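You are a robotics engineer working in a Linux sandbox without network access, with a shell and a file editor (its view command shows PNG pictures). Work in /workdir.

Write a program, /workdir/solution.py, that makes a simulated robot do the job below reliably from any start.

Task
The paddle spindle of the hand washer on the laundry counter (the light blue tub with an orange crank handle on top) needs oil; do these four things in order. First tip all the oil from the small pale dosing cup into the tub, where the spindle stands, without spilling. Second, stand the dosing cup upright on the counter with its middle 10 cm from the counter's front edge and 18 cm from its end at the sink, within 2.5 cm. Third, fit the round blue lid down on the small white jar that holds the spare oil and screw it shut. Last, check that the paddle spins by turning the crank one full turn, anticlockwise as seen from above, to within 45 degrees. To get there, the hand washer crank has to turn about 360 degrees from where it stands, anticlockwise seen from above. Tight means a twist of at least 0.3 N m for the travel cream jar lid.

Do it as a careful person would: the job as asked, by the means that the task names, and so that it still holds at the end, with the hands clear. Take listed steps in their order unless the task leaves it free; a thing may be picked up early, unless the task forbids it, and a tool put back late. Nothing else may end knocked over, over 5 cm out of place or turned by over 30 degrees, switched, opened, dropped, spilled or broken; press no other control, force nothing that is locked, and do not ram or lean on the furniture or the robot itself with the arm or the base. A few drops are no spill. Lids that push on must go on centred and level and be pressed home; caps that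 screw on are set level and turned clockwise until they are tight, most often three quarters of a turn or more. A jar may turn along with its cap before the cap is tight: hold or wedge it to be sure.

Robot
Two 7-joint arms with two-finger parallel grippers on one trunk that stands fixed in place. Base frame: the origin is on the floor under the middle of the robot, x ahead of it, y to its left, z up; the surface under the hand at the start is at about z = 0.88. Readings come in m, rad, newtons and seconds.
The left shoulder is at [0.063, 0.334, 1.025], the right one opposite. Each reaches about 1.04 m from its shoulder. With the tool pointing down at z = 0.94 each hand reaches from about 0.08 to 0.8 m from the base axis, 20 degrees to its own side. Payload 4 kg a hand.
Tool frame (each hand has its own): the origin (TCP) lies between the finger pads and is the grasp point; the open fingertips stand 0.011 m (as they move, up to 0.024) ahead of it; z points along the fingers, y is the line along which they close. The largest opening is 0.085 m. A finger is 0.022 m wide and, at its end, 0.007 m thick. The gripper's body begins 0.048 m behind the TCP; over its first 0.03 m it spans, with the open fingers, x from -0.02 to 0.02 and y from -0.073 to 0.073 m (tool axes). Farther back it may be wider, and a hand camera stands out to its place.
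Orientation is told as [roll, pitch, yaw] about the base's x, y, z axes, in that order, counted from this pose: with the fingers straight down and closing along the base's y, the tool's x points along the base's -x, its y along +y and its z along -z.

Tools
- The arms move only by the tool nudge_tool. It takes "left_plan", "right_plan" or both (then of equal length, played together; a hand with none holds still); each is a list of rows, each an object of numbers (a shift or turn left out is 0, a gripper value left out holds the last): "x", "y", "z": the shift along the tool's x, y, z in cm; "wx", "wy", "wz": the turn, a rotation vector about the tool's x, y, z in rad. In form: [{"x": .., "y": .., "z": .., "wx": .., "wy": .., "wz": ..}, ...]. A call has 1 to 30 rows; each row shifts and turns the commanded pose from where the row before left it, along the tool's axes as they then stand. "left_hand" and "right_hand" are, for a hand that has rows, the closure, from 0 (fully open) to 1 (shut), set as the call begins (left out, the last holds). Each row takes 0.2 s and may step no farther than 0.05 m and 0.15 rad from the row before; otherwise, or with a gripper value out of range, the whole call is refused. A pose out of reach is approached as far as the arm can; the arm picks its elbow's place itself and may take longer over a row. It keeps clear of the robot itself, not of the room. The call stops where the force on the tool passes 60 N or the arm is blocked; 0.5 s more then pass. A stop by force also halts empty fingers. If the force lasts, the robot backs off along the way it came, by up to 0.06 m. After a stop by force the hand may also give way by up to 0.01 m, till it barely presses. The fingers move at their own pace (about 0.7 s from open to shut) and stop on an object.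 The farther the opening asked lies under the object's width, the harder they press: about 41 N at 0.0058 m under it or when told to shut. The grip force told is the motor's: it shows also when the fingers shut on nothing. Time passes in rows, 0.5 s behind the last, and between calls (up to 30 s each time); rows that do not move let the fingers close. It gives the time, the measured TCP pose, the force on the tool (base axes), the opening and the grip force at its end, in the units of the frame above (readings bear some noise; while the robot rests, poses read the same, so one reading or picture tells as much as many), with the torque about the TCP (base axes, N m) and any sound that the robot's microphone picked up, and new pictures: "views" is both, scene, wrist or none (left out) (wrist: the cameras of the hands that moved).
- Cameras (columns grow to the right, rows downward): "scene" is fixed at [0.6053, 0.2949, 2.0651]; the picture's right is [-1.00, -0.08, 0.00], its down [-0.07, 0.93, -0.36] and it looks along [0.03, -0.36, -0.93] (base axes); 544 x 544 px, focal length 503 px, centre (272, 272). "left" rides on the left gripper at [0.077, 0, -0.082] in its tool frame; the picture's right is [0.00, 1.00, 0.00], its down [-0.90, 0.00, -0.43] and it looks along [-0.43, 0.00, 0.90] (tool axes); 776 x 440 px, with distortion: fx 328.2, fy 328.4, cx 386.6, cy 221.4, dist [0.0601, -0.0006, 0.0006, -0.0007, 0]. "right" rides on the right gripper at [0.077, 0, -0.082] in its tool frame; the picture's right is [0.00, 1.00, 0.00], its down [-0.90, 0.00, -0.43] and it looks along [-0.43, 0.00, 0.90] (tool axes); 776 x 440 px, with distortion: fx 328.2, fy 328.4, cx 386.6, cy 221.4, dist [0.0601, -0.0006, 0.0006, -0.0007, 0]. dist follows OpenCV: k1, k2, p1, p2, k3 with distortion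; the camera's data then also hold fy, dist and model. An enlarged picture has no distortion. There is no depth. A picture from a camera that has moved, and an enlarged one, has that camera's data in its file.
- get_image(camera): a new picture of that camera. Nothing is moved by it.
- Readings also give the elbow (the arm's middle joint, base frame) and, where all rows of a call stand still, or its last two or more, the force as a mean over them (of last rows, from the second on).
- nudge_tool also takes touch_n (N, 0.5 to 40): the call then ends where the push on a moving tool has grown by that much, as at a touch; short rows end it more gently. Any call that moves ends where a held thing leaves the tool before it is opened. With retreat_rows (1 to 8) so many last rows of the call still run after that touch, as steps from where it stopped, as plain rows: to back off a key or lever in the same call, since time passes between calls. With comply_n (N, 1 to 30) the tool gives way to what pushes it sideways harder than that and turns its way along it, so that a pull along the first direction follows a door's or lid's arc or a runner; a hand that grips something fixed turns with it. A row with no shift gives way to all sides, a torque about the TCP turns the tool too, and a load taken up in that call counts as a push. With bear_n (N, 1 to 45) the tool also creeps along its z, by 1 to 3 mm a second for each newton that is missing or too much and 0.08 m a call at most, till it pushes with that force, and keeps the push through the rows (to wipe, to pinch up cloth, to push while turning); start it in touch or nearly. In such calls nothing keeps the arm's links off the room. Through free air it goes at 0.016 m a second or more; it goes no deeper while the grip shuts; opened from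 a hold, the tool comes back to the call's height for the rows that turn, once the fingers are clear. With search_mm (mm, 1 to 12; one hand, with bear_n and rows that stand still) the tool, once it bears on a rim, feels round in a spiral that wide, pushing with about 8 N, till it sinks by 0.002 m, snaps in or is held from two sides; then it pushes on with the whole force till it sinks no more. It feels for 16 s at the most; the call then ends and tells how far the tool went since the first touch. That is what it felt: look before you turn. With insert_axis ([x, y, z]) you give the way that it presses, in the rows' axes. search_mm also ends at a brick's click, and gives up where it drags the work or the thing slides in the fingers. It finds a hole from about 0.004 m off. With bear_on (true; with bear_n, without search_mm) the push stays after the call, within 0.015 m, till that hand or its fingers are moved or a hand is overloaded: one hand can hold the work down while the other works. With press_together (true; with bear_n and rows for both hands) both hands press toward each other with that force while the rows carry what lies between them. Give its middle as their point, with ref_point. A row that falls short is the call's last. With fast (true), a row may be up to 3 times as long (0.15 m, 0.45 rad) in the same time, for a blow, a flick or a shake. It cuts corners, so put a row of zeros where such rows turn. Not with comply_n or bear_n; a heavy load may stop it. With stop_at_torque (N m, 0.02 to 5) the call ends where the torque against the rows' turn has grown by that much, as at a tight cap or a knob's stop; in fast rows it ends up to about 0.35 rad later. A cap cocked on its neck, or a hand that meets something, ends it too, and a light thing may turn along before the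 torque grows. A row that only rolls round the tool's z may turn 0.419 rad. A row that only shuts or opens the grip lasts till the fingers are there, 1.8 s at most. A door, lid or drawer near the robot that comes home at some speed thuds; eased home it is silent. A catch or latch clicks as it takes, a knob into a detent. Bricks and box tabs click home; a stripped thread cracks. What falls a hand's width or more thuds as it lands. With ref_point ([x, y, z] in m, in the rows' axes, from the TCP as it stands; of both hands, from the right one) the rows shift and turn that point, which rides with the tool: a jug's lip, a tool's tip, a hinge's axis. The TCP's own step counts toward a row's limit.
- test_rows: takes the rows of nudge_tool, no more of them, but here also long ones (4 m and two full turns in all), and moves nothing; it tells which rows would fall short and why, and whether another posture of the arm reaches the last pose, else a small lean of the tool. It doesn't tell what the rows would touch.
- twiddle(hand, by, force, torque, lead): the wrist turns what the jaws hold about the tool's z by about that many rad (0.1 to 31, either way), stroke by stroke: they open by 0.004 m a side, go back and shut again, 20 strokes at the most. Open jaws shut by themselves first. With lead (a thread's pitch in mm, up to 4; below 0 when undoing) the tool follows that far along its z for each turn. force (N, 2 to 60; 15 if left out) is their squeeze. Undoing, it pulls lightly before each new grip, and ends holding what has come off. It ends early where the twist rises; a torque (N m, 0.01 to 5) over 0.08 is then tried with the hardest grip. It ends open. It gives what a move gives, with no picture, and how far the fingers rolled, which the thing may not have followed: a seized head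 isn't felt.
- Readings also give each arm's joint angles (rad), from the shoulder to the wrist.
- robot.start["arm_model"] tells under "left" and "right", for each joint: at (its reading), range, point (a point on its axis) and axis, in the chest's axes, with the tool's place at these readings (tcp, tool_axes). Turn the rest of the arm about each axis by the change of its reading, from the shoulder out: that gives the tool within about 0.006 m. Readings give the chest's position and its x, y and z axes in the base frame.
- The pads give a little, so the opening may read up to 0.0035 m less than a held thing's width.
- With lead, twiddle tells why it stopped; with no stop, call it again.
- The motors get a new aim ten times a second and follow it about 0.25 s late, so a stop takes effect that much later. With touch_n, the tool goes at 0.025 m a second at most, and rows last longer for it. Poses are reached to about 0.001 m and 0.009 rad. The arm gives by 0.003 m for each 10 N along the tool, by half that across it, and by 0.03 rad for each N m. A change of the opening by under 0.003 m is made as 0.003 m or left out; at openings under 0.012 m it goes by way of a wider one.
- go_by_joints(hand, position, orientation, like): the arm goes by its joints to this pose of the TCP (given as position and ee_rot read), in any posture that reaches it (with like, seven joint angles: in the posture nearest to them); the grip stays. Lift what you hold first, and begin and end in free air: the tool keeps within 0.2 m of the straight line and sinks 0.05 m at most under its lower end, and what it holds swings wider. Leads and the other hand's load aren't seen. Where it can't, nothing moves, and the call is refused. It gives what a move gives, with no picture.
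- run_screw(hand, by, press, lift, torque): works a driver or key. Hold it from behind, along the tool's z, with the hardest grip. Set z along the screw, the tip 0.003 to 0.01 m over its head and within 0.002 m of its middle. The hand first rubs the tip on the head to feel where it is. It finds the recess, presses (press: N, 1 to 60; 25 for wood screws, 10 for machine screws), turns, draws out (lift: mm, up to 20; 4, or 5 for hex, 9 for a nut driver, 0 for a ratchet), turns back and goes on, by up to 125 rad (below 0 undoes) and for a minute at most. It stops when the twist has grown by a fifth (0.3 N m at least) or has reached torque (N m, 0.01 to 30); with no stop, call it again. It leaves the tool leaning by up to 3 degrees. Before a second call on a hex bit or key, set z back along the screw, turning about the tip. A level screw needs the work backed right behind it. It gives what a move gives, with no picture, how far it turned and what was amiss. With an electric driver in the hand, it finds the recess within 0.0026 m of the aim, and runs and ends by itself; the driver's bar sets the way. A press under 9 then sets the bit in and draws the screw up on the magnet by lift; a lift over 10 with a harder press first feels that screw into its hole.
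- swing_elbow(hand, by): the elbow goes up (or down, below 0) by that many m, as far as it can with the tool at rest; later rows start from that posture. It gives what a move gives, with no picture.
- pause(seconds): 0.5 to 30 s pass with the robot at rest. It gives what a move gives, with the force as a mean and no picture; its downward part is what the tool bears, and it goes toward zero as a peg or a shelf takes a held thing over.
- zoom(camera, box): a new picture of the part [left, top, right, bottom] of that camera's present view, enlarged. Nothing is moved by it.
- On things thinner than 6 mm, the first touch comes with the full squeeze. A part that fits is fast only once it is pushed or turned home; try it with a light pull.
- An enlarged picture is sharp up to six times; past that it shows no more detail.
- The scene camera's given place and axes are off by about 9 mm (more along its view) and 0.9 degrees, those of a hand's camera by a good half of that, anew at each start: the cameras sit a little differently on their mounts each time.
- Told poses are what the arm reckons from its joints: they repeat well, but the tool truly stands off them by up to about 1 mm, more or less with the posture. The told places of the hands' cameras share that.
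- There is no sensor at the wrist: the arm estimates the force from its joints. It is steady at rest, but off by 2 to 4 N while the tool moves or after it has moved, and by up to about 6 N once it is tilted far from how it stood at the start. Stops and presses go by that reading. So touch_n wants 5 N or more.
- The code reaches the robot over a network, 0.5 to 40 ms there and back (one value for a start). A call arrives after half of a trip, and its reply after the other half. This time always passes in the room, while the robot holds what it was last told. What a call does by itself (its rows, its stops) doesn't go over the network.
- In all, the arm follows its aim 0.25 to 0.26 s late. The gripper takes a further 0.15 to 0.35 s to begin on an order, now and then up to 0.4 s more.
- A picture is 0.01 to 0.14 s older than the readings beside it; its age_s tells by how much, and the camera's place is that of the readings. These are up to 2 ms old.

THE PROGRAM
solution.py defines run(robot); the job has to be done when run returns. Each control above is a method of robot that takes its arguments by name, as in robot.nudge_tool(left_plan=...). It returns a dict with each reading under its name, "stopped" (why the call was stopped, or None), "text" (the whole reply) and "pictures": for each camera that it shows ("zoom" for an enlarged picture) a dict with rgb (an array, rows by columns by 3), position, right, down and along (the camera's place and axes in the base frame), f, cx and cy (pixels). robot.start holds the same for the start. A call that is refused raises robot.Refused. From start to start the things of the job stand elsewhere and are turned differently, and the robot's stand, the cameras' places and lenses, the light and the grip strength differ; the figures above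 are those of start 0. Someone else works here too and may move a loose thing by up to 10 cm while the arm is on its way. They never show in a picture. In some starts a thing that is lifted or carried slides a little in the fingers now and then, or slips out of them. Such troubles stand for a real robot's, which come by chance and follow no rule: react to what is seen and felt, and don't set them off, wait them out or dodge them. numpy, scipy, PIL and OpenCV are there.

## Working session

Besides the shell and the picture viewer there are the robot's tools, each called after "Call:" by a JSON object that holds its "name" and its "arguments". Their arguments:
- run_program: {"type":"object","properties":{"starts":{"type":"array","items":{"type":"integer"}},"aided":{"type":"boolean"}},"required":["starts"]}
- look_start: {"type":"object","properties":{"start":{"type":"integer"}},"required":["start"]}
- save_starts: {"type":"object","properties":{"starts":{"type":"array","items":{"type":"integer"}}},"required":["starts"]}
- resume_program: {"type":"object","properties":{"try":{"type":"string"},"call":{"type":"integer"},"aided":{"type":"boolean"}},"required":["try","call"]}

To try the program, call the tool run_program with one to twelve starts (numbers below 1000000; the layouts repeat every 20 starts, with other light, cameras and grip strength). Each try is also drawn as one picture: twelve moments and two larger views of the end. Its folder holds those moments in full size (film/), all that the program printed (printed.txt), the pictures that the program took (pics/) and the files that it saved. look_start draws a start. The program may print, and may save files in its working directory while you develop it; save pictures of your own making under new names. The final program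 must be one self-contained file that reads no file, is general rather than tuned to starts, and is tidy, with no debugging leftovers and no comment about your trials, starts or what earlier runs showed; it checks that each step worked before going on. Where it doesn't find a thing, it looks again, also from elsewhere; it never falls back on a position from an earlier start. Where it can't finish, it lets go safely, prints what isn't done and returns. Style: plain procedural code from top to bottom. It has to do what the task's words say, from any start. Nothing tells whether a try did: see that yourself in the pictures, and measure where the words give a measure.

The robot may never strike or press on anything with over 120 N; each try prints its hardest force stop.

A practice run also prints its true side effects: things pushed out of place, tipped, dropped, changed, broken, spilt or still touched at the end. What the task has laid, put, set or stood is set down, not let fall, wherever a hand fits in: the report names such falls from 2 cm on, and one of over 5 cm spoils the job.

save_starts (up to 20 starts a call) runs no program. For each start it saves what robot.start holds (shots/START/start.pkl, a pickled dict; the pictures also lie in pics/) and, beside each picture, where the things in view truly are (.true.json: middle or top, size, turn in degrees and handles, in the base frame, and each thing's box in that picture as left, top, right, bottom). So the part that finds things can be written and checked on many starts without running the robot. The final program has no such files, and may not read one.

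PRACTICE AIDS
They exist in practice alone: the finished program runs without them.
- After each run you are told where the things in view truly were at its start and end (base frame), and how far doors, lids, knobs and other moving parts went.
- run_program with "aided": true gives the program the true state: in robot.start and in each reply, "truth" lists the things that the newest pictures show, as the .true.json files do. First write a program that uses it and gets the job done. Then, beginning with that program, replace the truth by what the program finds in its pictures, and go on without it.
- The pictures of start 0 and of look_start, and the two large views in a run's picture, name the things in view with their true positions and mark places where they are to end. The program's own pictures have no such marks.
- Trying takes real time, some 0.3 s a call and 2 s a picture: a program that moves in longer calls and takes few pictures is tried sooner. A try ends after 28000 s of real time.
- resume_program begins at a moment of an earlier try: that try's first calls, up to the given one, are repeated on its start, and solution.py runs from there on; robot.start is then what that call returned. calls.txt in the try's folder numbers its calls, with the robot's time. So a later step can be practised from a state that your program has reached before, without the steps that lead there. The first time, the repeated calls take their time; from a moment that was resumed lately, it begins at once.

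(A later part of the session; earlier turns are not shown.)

Call:
{"name": "run_program", "arguments": {"starts": [220,221,222,223,224,225,226,227,228,229]}}

```text
start 220: the program ran to its end; ended at 283 s after 118 calls; force stops 0; side effects: none; picture: runs/076_start220/film.png
truly, at the start (base frame, m): dosing cup middle [0.375, -0.196, 0.908], turned -148.0 degrees; hand washer middle [0.714, -0.296, 0.98], turned 69.0 degrees; laundry counter top [0.478, 0.33, 0.88], turned -90.0 degrees; travel cream jar middle [0.38, 0.288, 0.903], turned 11.0 degrees; hand washer crank middle [0.739, -0.305, 1.028], turned to -0.0 degrees (shut 0.0, open 360.0); blue sock middle [0.478, 0.035, 0.883], its own corners [[0.527, 0.111, 0.883], [0.469, 0.134, 0.883], [0.4, -0.032, 0.883], [0.456, -0.079, 0.883]], 100% lying open; scouring sponge middle [0.45, -0.37, 0.896]; travel cream jar lid middle [0.63, 0.01, 0.886], turned 90.0 degrees
truly, at the end (base frame, m): dosing cup middle [0.431, -0.24, 0.908], turned -140.0 degrees; hand washer middle [0.714, -0.295, 0.98], turned 70.0 degrees; laundry counter top [0.478, 0.33, 0.88], turned -90.0 degrees; hand washer crank middle [0.739, -0.305, 1.028], turned to 359.6 degrees (shut 0.0, open 360.0); green flannel middle [0.487, 0.503, 0.883], its own corners [[0.624, 0.361, 0.886], [0.631, 0.621, 0.888], [0.367, 0.635, 0.883], [0.359, 0.375, 0.883]], 100% lying open; travel cream jar lid middle [0.382, 0.287, 0.924], turned -162.0 degrees; red sock middle [0.586, 0.254, 0.883], its own corners [[0.607, 0.342, 0.883], [0.544, 0.344, 0.883], [0.536, 0.165, 0.883], [0.605, 0.139, 0.883]], 100% lying open; canvas shoe middle [0.75, 0.43, 0.943], turned 98.0 degrees; mould remover spray trigger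 middle [0.917, -0.05, 1.105], turned to -0.0 degrees (shut 0.0, open 20.0); washing powder tub middle [0.44, 0.78, 0.924], turned -90.0 degrees
truly, parts that move: hand washer crank turns from 0 (shut) to 360 (open) degrees: -0 at the start, -1.3 to 359.6 on the way, 359.6 at the end; tap spout turns from 0 (shut) to 60 (open) degrees: 0 at the start, 0 to 0 on the way, 0 at the end; right laundry counter door turns from 0 (shut) to 100 (open) degrees: 0 at the start, 0 to 0 on the way, 0 at the end; top middle laundry counter drawer slides from 0 (shut) to 380 (open) mm: 0 at the start, 0 to 0 on the way, 0 at the end; mould remover spray trigger turns from 0 (shut) to 20 (open) degrees: -0 at the start, -0 to -0 on the way, -0 at the end; hot tap turns from 0 (shut) to 85 (open) degrees: 0 at the start, 0 to 0 on the way, 0 at the end
Done: pour the oil into the tub.
Done: stand the cup at its place.
Done: screw the lid on the jar.
Done: turn the crank once.

start 221: the program ran to its end; ended at 284 s after 118 calls; force stops 0; side effects: none; picture: runs/076_start221/film.png
truly, at the start (base frame, m): dosing cup middle [0.399, -0.189, 0.908], turned -79.0 degrees; hand washer middle [0.618, -0.17, 0.98], turned -90.0 degrees; laundry counter top [0.378, 0.38, 0.88], turned -90.0 degrees; travel cream jar middle [0.269, 0.353, 0.903], turned 125.0 degrees; hand washer crank middle [0.591, -0.17, 1.028], turned to -0.0 degrees (shut 0.0, open 360.0); blue sock middle [0.378, 0.085, 0.883], its own corners [[0.427, 0.161, 0.883], [0.369, 0.184, 0.883], [0.3, 0.018, 0.883], [0.356, -0.029, 0.883]], 100% lying open; scouring sponge middle [0.35, -0.32, 0.896]; travel cream jar lid middle [0.53, 0.06, 0.886], turned 90.0 degrees; red sock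 middle [0.486, 0.304, 0.883], its own corners [[0.507, 0.392, 0.883], [0.444, 0.394, 0.883], [0.436, 0.215, 0.883], [0.505, 0.189, 0.883]], 100% lying open; laundry soap bar middle [0.61, 0.17, 0.893], turned 90.0 degrees
truly, at the end (base frame, m): dosing cup middle [0.33, -0.188, 0.908], turned -141.0 degrees; hand washer middle [0.617, -0.17, 0.98], turned -90.0 degrees; laundry counter top [0.378, 0.38, 0.88], turned -90.0 degrees; travel cream jar middle [0.271, 0.351, 0.903], turned 114.0 degrees; hand washer crank middle [0.59, -0.17, 1.028], turned to 358.6 degrees (shut 0.0, open 360.0); canvas shoe middle [0.65, 0.48, 0.943], turned 98.0 degrees; red sock middle [0.486, 0.304, 0.883], its own corners [[0.507, 0.392, 0.883], [0.444, 0.394, 0.883], [0.436, 0.215, 0.883], [0.505, 0.189, 0.883]], 100% lying open; green flannel middle [0.387, 0.553, 0.883], its own corners [[0.524, 0.411, 0.886], [0.531, 0.671, 0.888], [0.267, 0.685, 0.883], [0.259, 0.425, 0.883]], 100% lying open; travel cream jar lid middle [0.271, 0.351, 0.924], turned -156.0 degrees; laundry soap bar middle [0.61, 0.17, 0.893], turned 90.0 degrees; mould remover spray trigger middle [0.817, 0.0, 1.105], turned to -0.0 degrees (shut 0.0, open 20.0); scrubbing brush middle [0.73, 0.167, 0.922], turned 95.0 degrees; mould remover spray middle [0.78, 0.0, 1.015], turned -180.0 degrees
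truly, parts that move: hand washer crank turns from 0 (shut) to 360 (open) degrees: -0 at the start, -0.7 to 358.6 on the way, 358.6 at the end; mould remover spray trigger turns from 0 (shut) to 20 (open) degrees: -0 at the start, -0 to -0 on the way, -0 at the end; tap spout turns from 0 (shut) to 60 (open) degrees: 0 at the start, 0 to 0 on the way, 0 at the end; top middle laundry counter drawer slides from 0 (shut) to 380 (open) mm: 0 at the start, 0 to 0 on the way, 0 at the end
Done: pour the oil into the tub.
Done: stand the cup at its place.
Done: screw the lid on the jar.
Done: turn the crank once.

start 222: the program ran to its end; ended at 283 s after 118 calls; force stops 0; side effects: none; picture: runs/076_start222/film.png
truly, at the start (base frame, m): dosing cup middle [0.27, 0.146, 0.908], turned -26.0 degrees; hand washer middle [0.609, -0.237, 0.98], turned -80.0 degrees; laundry counter top [0.378, 0.38, 0.88], turned -90.0 degrees; travel cream jar middle [0.286, 0.26, 0.903], turned -67.0 degrees; hand washer crank middle [0.582, -0.241, 1.028], turned to -0.0 degrees (shut 0.0, open 360.0); scouring sponge middle [0.35, -0.32, 0.896]; blue sock middle [0.378, 0.085, 0.883], its own corners [[0.428, 0.161, 0.883], [0.369, 0.184, 0.883], [0.3, 0.018, 0.883], [0.356, -0.029, 0.883]], 100% lying open; travel cream jar lid middle [0.53, 0.06, 0.886], turned 90.0 degrees; red sock middle [0.486, 0.304, 0.883], its own corners [[0.507, 0.392, 0.883], [0.444, 0.394, 0.883], [0.436, 0.214, 0.883], [0.505, 0.189, 0.883]], 100% lying open
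truly, at the end (base frame, m): dosing cup middle [0.332, -0.187, 0.908], turned -167.0 degrees; hand washer middle [0.608, -0.236, 0.98], turned -79.0 degrees; laundry counter top [0.378, 0.38, 0.88], turned -90.0 degrees; travel cream jar middle [0.287, 0.259, 0.903], turned -73.0 degrees; hand washer crank middle [0.582, -0.241, 1.028], turned to 359.6 degrees (shut 0.0, open 360.0); canvas shoe middle [0.65, 0.48, 0.943], turned 98.0 degrees; red sock middle [0.486, 0.304, 0.883], its own corners [[0.507, 0.392, 0.883], [0.444, 0.394, 0.883], [0.436, 0.214, 0.883], [0.505, 0.189, 0.883]], 100% lying open; green flannel middle [0.387, 0.553, 0.883], its own corners [[0.525, 0.411, 0.886], [0.531, 0.67, 0.888], [0.267, 0.684, 0.883], [0.259, 0.424, 0.883]], 100% lying open; travel cream jar lid middle [0.287, 0.259, 0.924], turned -169.0 degrees; laundry soap bar middle [0.61, 0.17, 0.893], turned 90.0 degrees; scrubbing brush middle [0.73, 0.167, 0.922], turned 95.0 degrees; scouring sponge middle [0.35, -0.32, 0.896]
truly, parts that move: hand washer crank turns from 0 (shut) to 360 (open) degrees: -0 at the start, -0 to 359.9 on the way, 359.6 at the end; mould remover spray trigger turns from 0 (shut) to 20 (open) degrees: -0 at the start, -0 to -0 on the way, -0 at the end; tap spout turns from 0 (shut) to 60 (open) degrees: 0 at the start, 0 to 0 on the way, 0 at the end; top middle laundry counter drawer slides from 0 (shut) to 380 (open) mm: 0 at the start, 0 to 0 on the way, 0 at the end; right laundry counter door turns from 0 (shut) to 100 (open) degrees: 0 at the start, 0 to 0 on the way, 0 at the end
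Done: pour the oil into the tub.
Done: stand the cup at its place.
Done: screw the lid on the jar.
Done: turn the crank once.

start 223: the program ran to its end; ended at 281 s after 119 calls; force stops 0; side effects: none; picture: runs/076_start223/film.png
truly, at the start (base frame, m): dosing cup middle [0.309, -0.059, 0.908], turned 78.0 degrees; hand washer middle [0.636, -0.228, 0.98], turned 83.0 degrees; laundry counter top [0.428, 0.38, 0.88], turned -90.0 degrees; travel cream jar middle [0.352, 0.262, 0.903], turned -123.0 degrees; hand washer crank middle [0.662, -0.231, 1.028], turned to -0.0 degrees (shut 0.0, open 360.0); blue sock middle [0.428, 0.085, 0.883], its own corners [[0.477, 0.161, 0.883], [0.419, 0.184, 0.883], [0.35, 0.018, 0.883], [0.406, -0.029, 0.883]], 100% lying open; scouring sponge middle [0.4, -0.32, 0.896]; travel cream jar lid middle [0.58, 0.06, 0.886], turned 90.0 degrees; red sock middle [0.536, 0.304, 0.883], its own corners [[0.557, 0.392, 0.883], [0.494, 0.394, 0.883], [0.486, 0.215, 0.883], [0.555, 0.189, 0.883]], 100% lying open
truly, at the end (base frame, m): dosing cup middle [0.377, -0.189, 0.908], turned 93.0 degrees; hand washer middle [0.632, -0.232, 0.98], turned 86.0 degrees; laundry counter top [0.428, 0.38, 0.88], turned -90.0 degrees; travel cream jar middle [0.354, 0.264, 0.903], turned -141.0 degrees; hand washer crank middle [0.659, -0.233, 1.028], turned to 362.0 degrees (shut 0.0, open 360.0); red sock middle [0.536, 0.304, 0.883], its own corners [[0.557, 0.392, 0.883], [0.494, 0.394, 0.883], [0.486, 0.215, 0.883], [0.555, 0.189, 0.883]], 100% lying open; green flannel middle [0.437, 0.553, 0.883], its own corners [[0.574, 0.411, 0.886], [0.581, 0.671, 0.888], [0.317, 0.685, 0.883], [0.309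, 0.425, 0.883]], 100% lying open; travel cream jar lid middle [0.354, 0.264, 0.924], turned 177.0 degrees; canvas shoe middle [0.7, 0.48, 0.943], turned 98.0 degrees; laundry soap bar middle [0.66, 0.17, 0.893], turned 90.0 degrees; blue sock middle [0.428, 0.085, 0.883], its own corners [[0.477, 0.161, 0.883], [0.419, 0.184, 0.883], [0.35, 0.018, 0.883], [0.406, -0.029, 0.883]], 100% lying open; scouring sponge middle [0.4, -0.32, 0.896]
truly, parts that move: hand washer crank turns from 0 (shut) to 360 (open) degrees: -0 at the start, -0 to 362.1 on the way, 362 at the end; tap spout turns from 0 (shut) to 60 (open) degrees: 0 at the start, 0 to 0 on the way, 0 at the end; right laundry counter door turns from 0 (shut) to 100 (open) degrees: 0 at the start, 0 to 0 on the way, 0 at the end; hot tap turns from 0 (shut) to 85 (open) degrees: 0 at the start, 0 to 0 on the way, 0 at the end
Done: pour the oil into the tub.
Done: stand the cup at its place.
Done: screw the lid on the jar.
Done: turn the crank once.

start 224: the program ran to its end; ended at 291 s after 119 calls; force stops 0; side effects: none; picture: runs/076_start224/film.png
truly, at the start (base frame, m): dosing cup middle [0.42, 0.136, 0.908], turned -113.0 degrees; hand washer middle [0.683, -0.242, 0.98], turned -180.0 degrees; laundry counter top [0.478, 0.38, 0.88], turned -90.0 degrees; travel cream jar middle [0.39, 0.346, 0.903], turned 146.0 degrees; hand washer crank middle [0.683, -0.216, 1.028], turned to -0.0 degrees (shut 0.0, open 360.0); blue sock middle [0.478, 0.085, 0.883], its own corners [[0.527, 0.161, 0.883], [0.469, 0.184, 0.883], [0.4, 0.018, 0.883], [0.456, -0.029, 0.883]], 100% lying open; scouring sponge middle [0.45, -0.32, 0.896]
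truly, at the end (base frame, m): dosing cup middle [0.432, -0.186, 0.908], turned -113.0 degrees; hand washer middle [0.683, -0.242, 0.98], turned -178.0 degrees; laundry counter top [0.478, 0.38, 0.88], turned -90.0 degrees; travel cream jar middle [0.391, 0.343, 0.903], turned 129.0 degrees; hand washer crank middle [0.683, -0.215, 1.028], turned to 359.2 degrees (shut 0.0, open 360.0); travel cream jar lid middle [0.391, 0.343, 0.924], turned -170.0 degrees; green flannel middle [0.487, 0.553, 0.883], its own corners [[0.624, 0.411, 0.886], [0.631, 0.671, 0.888], [0.367, 0.685, 0.883], [0.359, 0.425, 0.883]], 100% lying open; red sock middle [0.586, 0.304, 0.883], its own corners [[0.607, 0.392, 0.883], [0.544, 0.394, 0.883], [0.536, 0.215, 0.883], [0.605, 0.189, 0.883]], 100% lying open; canvas shoe middle [0.75, 0.48, 0.943], turned 98.0 degrees; laundry soap bar middle [0.71, 0.17, 0.893], turned 90.0 degrees; blue sock middle [0.478, 0.085, 0.883], its own corners [[0.527, 0.161, 0.883], [0.469, 0.184, 0.883], [0.4, 0.018, 0.883], [0.456, -0.029, 0.883]], 100% lying open; scouring sponge middle [0.45, -0.32, 0.896]
truly, parts that move: hand washer crank turns from 0 (shut) to 360 (open) degrees: -0 at the start, -0.3 to 359.2 on the way, 359.2 at the end; tap spout turns from 0 (shut) to 60 (open) degrees: 0 at the start, 0 to 0 on the way, 0 at the end; top middle laundry counter drawer slides from 0 (shut) to 380 (open) mm: 0 at the start, 0 to 0 on the way, 0 at the end; mould remover spray trigger turns from 0 (shut) to 20 (open) degrees: -0 at the start, -0 to -0 on the way, -0 at the end; hot tap turns from 0 (shut) to 85 (open) degrees: 0 at the start, 0 to 0 on the way, 0 at the end
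Done: pour the oil into the tub.
Done: stand the cup at its place.
Done: screw the lid on the jar.
Done: turn the crank once.

start 225: the program ran to its end; ended at 286 s after 118 calls; force stops 0; side effects: none; picture: runs/076_start225/film.png
truly, at the start (base frame, m): dosing cup middle [0.446, -0.186, 0.908], turned 148.0 degrees; hand washer middle [0.681, -0.194, 0.98], turned -7.0 degrees; laundry counter top [0.428, 0.38, 0.88], turned -90.0 degrees; travel cream jar middle [0.329, 0.25, 0.903], turned 108.0 degrees; hand washer crank middle [0.678, -0.221, 1.028], turned to 0.0 degrees (shut 0.0, open 360.0); blue sock middle [0.428, 0.085, 0.883], its own corners [[0.478, 0.161, 0.883], [0.419, 0.184, 0.883], [0.35, 0.018, 0.883], [0.406, -0.029, 0.883]], 100% lying open; scouring sponge middle [0.4, -0.32, 0.896]; travel cream jar lid middle [0.58, 0.06, 0.886], turned 90.0 degrees
truly, at the end (base frame, m): dosing cup middle [0.381, -0.188, 0.908], turned 139.0 degrees; hand washer middle [0.68, -0.194, 0.98], turned -6.0 degrees; laundry counter top [0.428, 0.38, 0.88], turned -90.0 degrees; travel cream jar middle [0.332, 0.248, 0.903], turned 97.0 degrees; hand washer crank middle [0.678, -0.22, 1.028], turned to 360.1 degrees (shut 0.0, open 360.0); red sock middle [0.536, 0.304, 0.883], its own corners [[0.557, 0.392, 0.883], [0.494, 0.394, 0.883], [0.486, 0.214, 0.883], [0.555, 0.189, 0.883]], 100% lying open; green flannel middle [0.437, 0.553, 0.883], its own corners [[0.575, 0.411, 0.886], [0.581, 0.67, 0.888], [0.317, 0.684, 0.883], [0.309, 0.424, 0.883]], 100% lying open; canvas shoe middle [0.7, 0.48, 0.943], turned 98.0 degrees; travel cream jar lid middle [0.332, 0.248, 0.924], turned -173.0 degrees; mould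 remover spray trigger middle [0.867, 0.0, 1.105], turned to -0.0 degrees (shut 0.0, open 20.0); laundry soap bar middle [0.66, 0.17, 0.893], turned 90.0 degrees; blue sock middle [0.428, 0.085, 0.883], its own corners [[0.478, 0.161, 0.883], [0.419, 0.184, 0.883], [0.35, 0.018, 0.883], [0.406, -0.029, 0.883]], 100% lying open; mould remover spray middle [0.83, 0.0, 1.015], turned -180.0 degrees
truly, parts that move: hand washer crank turns from 0 (shut) to 360 (open) degrees: 0 at the start, 0 to 360.2 on the way, 360.1 at the end; mould remover spray trigger turns from 0 (shut) to 20 (open) degrees: -0 at the start, -0 to -0 on the way, -0 at the end; tap spout turns from 0 (shut) to 60 (open) degrees: 0 at the start, 0 to 0 on the way, 0 at the end; top middle laundry counter drawer slides from 0 (shut) to 380 (open) mm: 0 at the start, 0 to 0 on the way, 0 at the end
Done: pour the oil into the tub.
Done: stand the cup at its place.
Done: screw the lid on the jar.
Done: turn the crank once.

start 226: the program ran to its end; ended at 289 s after 119 calls; force stops 0; side effects: none; picture: runs/076_start226/film.png
truly, at the start (base frame, m): dosing cup middle [0.368, -0.151, 0.908], turned -80.0 degrees; hand washer middle [0.705, -0.257, 0.98], turned -180.0 degrees; laundry counter top [0.478, 0.38, 0.88], turned -90.0 degrees; travel cream jar middle [0.353, 0.098, 0.903], turned 85.0 degrees; hand washer crank middle [0.705, -0.23, 1.028], turned to -0.0 degrees (shut 0.0, open 360.0); blue sock middle [0.478, 0.085, 0.883], its own corners [[0.528, 0.161, 0.883], [0.469, 0.184, 0.883], [0.4, 0.018, 0.883], [0.456, -0.029, 0.883]], 100% lying open; scouring sponge middle [0.45, -0.32, 0.896]; travel cream jar lid middle [0.63, 0.06, 0.886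], turned 90.0 degrees
truly, at the end (base frame, m): dosing cup middle [0.431, -0.187, 0.908], turned -74.0 degrees; hand washer middle [0.707, -0.255, 0.98], turned -178.0 degrees; laundry counter top [0.478, 0.38, 0.88], turned -90.0 degrees; travel cream jar middle [0.356, 0.097, 0.903], turned 60.0 degrees; hand washer crank middle [0.708, -0.229, 1.028], turned to 353.5 degrees (shut 0.0, open 360.0); green flannel middle [0.487, 0.553, 0.883], its own corners [[0.625, 0.411, 0.886], [0.631, 0.67, 0.888], [0.367, 0.684, 0.883], [0.359, 0.424, 0.883]], 100% lying open; red sock middle [0.586, 0.304, 0.883], its own corners [[0.607, 0.392, 0.883], [0.544, 0.394, 0.883], [0.536, 0.214, 0.883], [0.605, 0.189, 0.883]], 100% lying open; canvas shoe middle [0.75, 0.48, 0.943], turned 98.0 degrees; laundry soap bar middle [0.71, 0.17, 0.893], turned 90.0 degrees; travel cream jar lid middle [0.356, 0.097, 0.924], turned 142.0 degrees; mould remover spray trigger middle [0.917, 0.0, 1.105], turned to -0.0 degrees (shut 0.0, open 20.0); blue sock middle [0.478, 0.085, 0.883], its own corners [[0.528, 0.161, 0.883], [0.469, 0.184, 0.883], [0.4, 0.018, 0.883], [0.456, -0.029, 0.883]], 100% lying open; scouring sponge middle [0.45, -0.32, 0.896]
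truly, parts that move: hand washer crank turns from 0 (shut) to 360 (open) degrees: -0 at the start, -0 to 353.5 on the way, 353.5 at the end; tap spout turns from 0 (shut) to 60 (open) degrees: 0 at the start, 0 to 0 on the way, 0 at the end; right laundry counter door turns from 0 (shut) to 100 (open) degrees: 0 at the start, 0 to 0 on the way, 0 at the end; mould remover spray trigger turns from 0 (shut) to 20 (open) degrees: -0 at the start, -0 to -0 on the way, -0 at the end; top middle laundry counter drawer slides from 0 (shut) to 380 (open) mm: 0 at the start, 0 to 0 on the way, 0 at the end; hot tap turns from 0 (shut) to 85 (open) degrees: 0 at the start, 0 to 0 on the way, 0 at the end
Done: pour the oil into the tub.
Done: stand the cup at its place.
Done: screw the lid on the jar.
Done: turn the crank once.

start 227: the program ran to its end; ended at 286 s after 118 calls; force stops 0; side effects: none; picture: runs/076_start227/film.png
truly, at the start (base frame, m): dosing cup middle [0.491, -0.119, 0.908], turned 177.0 degrees; hand washer middle [0.72, -0.253, 0.98], turned -14.0 degrees; laundry counter top [0.428, 0.38, 0.88], turned -90.0 degrees; travel cream jar middle [0.378, 0.352, 0.903], turned -77.0 degrees; hand washer crank middle [0.713, -0.278, 1.028], turned to -0.0 degrees (shut 0.0, open 360.0); blue sock middle [0.428, 0.085, 0.883], its own corners [[0.478, 0.161, 0.883], [0.419, 0.184, 0.883], [0.35, 0.018, 0.883], [0.406, -0.029, 0.883]], 100% lying open; scouring sponge middle [0.4, -0.32, 0.896]; travel cream jar lid middle [0.58, 0.06, 0.886], turned 90.0 degrees
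truly, at the end (base frame, m): dosing cup middle [0.38, -0.19, 0.908], turned 165.0 degrees; hand washer middle [0.724, -0.255, 0.98], turned -12.0 degrees; laundry counter top [0.428, 0.38, 0.88], turned -90.0 degrees; travel cream jar middle [0.38, 0.351, 0.903], turned -93.0 degrees; hand washer crank middle [0.717, -0.281, 1.028], turned to 356.3 degrees (shut 0.0, open 360.0); travel cream jar lid middle [0.38, 0.351, 0.924], turned -164.0 degrees; red sock middle [0.536, 0.304, 0.883], its own corners [[0.557, 0.392, 0.883], [0.494, 0.394, 0.883], [0.486, 0.214, 0.883], [0.555, 0.189, 0.883]], 100% lying open; green flannel middle [0.437, 0.553, 0.883], its own corners [[0.575, 0.411, 0.886], [0.581, 0.67, 0.888], [0.317, 0.684, 0.883], [0.309, 0.424, 0.883]], 100% lying open; canvas shoe middle [0.7, 0.48, 0.943], turned 98.0 degrees; laundry soap bar middle [0.66, 0.17, 0.893], turned 90.0 degrees; mould remover spray trigger middle [0.867, 0.0, 1.105], turned to -0.0 degrees (shut 0.0, open 20.0); blue sock middle [0.428, 0.085, 0.883], its own corners [[0.478, 0.161, 0.883], [0.419, 0.184, 0.883], [0.35, 0.018, 0.883], [0.406, -0.029, 0.883]], 100% lying open
truly, parts that move: hand washer crank turns from 0 (shut) to 360 (open) degrees: -0 at the start, -0 to 356.4 on the way, 356.3 at the end; tap spout turns from 0 (shut) to 60 (open) degrees: 0 at the start, 0 to 0 on the way, 0 at the end; mould remover spray trigger turns from 0 (shut) to 20 (open) degrees: -0 at the start, -0 to -0 on the way, -0 at the end; hot tap turns from 0 (shut) to 85 (open) degrees: 0 at the start, 0 to 0 on the way, 0 at the end
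Done: pour the oil into the tub.
Done: stand the cup at its place.
Done: screw the lid on the jar.
Done: turn the crank once.

start 228: the program ran to its end; ended at 340 s after 141 calls; force stops 0; side effects: none; picture: runs/076_start228/film.png
truly, at the start (base frame, m): dosing cup middle [0.498, 0.119, 0.911], turned 109.0 degrees; hand washer middle [0.655, -0.18, 0.98], turned -29.0 degrees; laundry counter top [0.428, 0.43, 0.88], turned -90.0 degrees; travel cream jar middle [0.423, 0.375, 0.903], turned -86.0 degrees; hand washer crank middle [0.642, -0.203, 1.028], turned to 0.0 degrees (shut 0.0, open 360.0); scouring sponge middle [0.4, -0.27, 0.896]; blue sock middle [0.429, 0.136, 0.883], its own corners [[0.477, 0.21, 0.883], [0.419, 0.235, 0.883], [0.354, 0.065, 0.883], [0.414, 0.022, 0.883]], 100% lying open; travel cream jar lid middle [0.58, 0.11, 0.886], turned 90.0 degrees
truly, at the end (base frame, m): dosing cup middle [0.38, -0.14, 0.908], turned 135.0 degrees; hand washer middle [0.652, -0.18, 0.98], turned -29.0 degrees; laundry counter top [0.428, 0.43, 0.88], turned -90.0 degrees; travel cream jar middle [0.426, 0.375, 0.903], turned -97.0 degrees; hand washer crank middle [0.64, -0.203, 1.028], turned to 362.6 degrees (shut 0.0, open 360.0); travel cream jar lid middle [0.426, 0.375, 0.924], turned -149.0 degrees; red sock middle [0.536, 0.354, 0.883], its own corners [[0.557, 0.442, 0.883], [0.494, 0.444, 0.883], [0.486, 0.265, 0.883], [0.555, 0.239, 0.883]], 100% lying open; canvas shoe middle [0.7, 0.53, 0.943], turned 98.0 degrees; green flannel middle [0.437, 0.603, 0.883], its own corners [[0.574, 0.461, 0.886], [0.581, 0.721, 0.888], [0.317, 0.735, 0.883], [0.309, 0.475, 0.883]], 100% lying open; laundry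 soap bar middle [0.66, 0.22, 0.893], turned 90.0 degrees; blue sock middle [0.436, 0.132, 0.883], its own corners [[0.484, 0.205, 0.883], [0.426, 0.23, 0.883], [0.362, 0.063, 0.883], [0.422, 0.019, 0.883]], 100% lying open; scrubbing brush middle [0.78, 0.217, 0.922], turned 95.0 degrees; mould remover spray trigger middle [0.867, 0.05, 1.105], turned to -0.0 degrees (shut 0.0, open 20.0); scouring sponge middle [0.4, -0.27, 0.896]
truly, parts that move: hand washer crank turns from 0 (shut) to 360 (open) degrees: 0 at the start, 0 to 362.7 on the way, 362.6 at the end; tap spout turns from 0 (shut) to 60 (open) degrees: 0 at the start, 0 to 0 on the way, 0 at the end; top middle laundry counter drawer slides from 0 (shut) to 380 (open) mm: 0 at the start, 0 to 0 on the way, 0 at the end; mould remover spray trigger turns from 0 (shut) to 20 (open) degrees: -0 at the start, -0 to -0 on the way, -0 at the end
Done: pour the oil into the tub.
Done: stand the cup at its place.
Done: screw the lid on the jar.
Done: turn the crank once.

start 229: the program ran to its end; ended at 334 s after 141 calls; force stops 0; side effects: none; picture: runs/076_start229/film.png
truly, at the start (base frame, m): dosing cup middle [0.502, 0.068, 0.911], turned -159.0 degrees; hand washer middle [0.636, -0.259, 0.98], turned 92.0 degrees; laundry counter top [0.428, 0.38, 0.88], turned -90.0 degrees; travel cream jar middle [0.392, 0.233, 0.903], turned 114.0 degrees; hand washer crank middle [0.663, -0.258, 1.028], turned to -0.0 degrees (shut 0.0, open 360.0); blue sock middle [0.429, 0.084, 0.883], its own corners [[0.479, 0.158, 0.883], [0.42, 0.182, 0.883], [0.352, 0.019, 0.883], [0.409, -0.028, 0.883]], 100% lying open; scouring sponge middle [0.4, -0.32, 0.896]; travel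 cream jar lid middle [0.58, 0.06, 0.886], turned 90.0 degrees
truly, at the end (base frame, m): dosing cup middle [0.378, -0.188, 0.908], turned -136.0 degrees; hand washer middle [0.632, -0.262, 0.98], turned 93.0 degrees; laundry counter top [0.428, 0.38, 0.88], turned -90.0 degrees; travel cream jar middle [0.394, 0.232, 0.903], turned 107.0 degrees; hand washer crank middle [0.659, -0.259, 1.028], turned to 363.9 degrees (shut 0.0, open 360.0); red sock middle [0.536, 0.304, 0.883], its own corners [[0.557, 0.392, 0.883], [0.494, 0.394, 0.883], [0.486, 0.214, 0.883], [0.555, 0.189, 0.883]], 100% lying open; green flannel middle [0.437, 0.553, 0.883], its own corners [[0.575, 0.411, 0.886], [0.581, 0.67, 0.888], [0.317, 0.684, 0.883], [0.309, 0.424, 0.883]], 100% lying open; travel cream jar lid middle [0.394, 0.232, 0.924], turned -176.0 degrees; canvas shoe middle [0.7, 0.48, 0.943], turned 98.0 degrees; laundry soap bar middle [0.66, 0.17, 0.893], turned 90.0 degrees; scouring sponge middle [0.4, -0.32, 0.896]; blue sock middle [0.44, 0.08, 0.883], its own corners [[0.481, 0.157, 0.883], [0.421, 0.177, 0.883], [0.371, 0.006, 0.883], [0.433, -0.034, 0.883]], 100% lying open
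truly, parts that move: hand washer crank turns from 0 (shut) to 360 (open) degrees: -0 at the start, -0 to 363.9 on the way, 363.9 at the end; tap spout turns from 0 (shut) to 60 (open) degrees: 0 at the start, 0 to 0 on the way, 0 at the end; hot tap turns from 0 (shut) to 85 (open) degrees: 0 at the start, 0 to 0 on the way, 0 at the end
Done: pour the oil into the tub.
Done: stand the cup at its place.
Done: screw the lid on the jar.
Done: turn the crank once.
```

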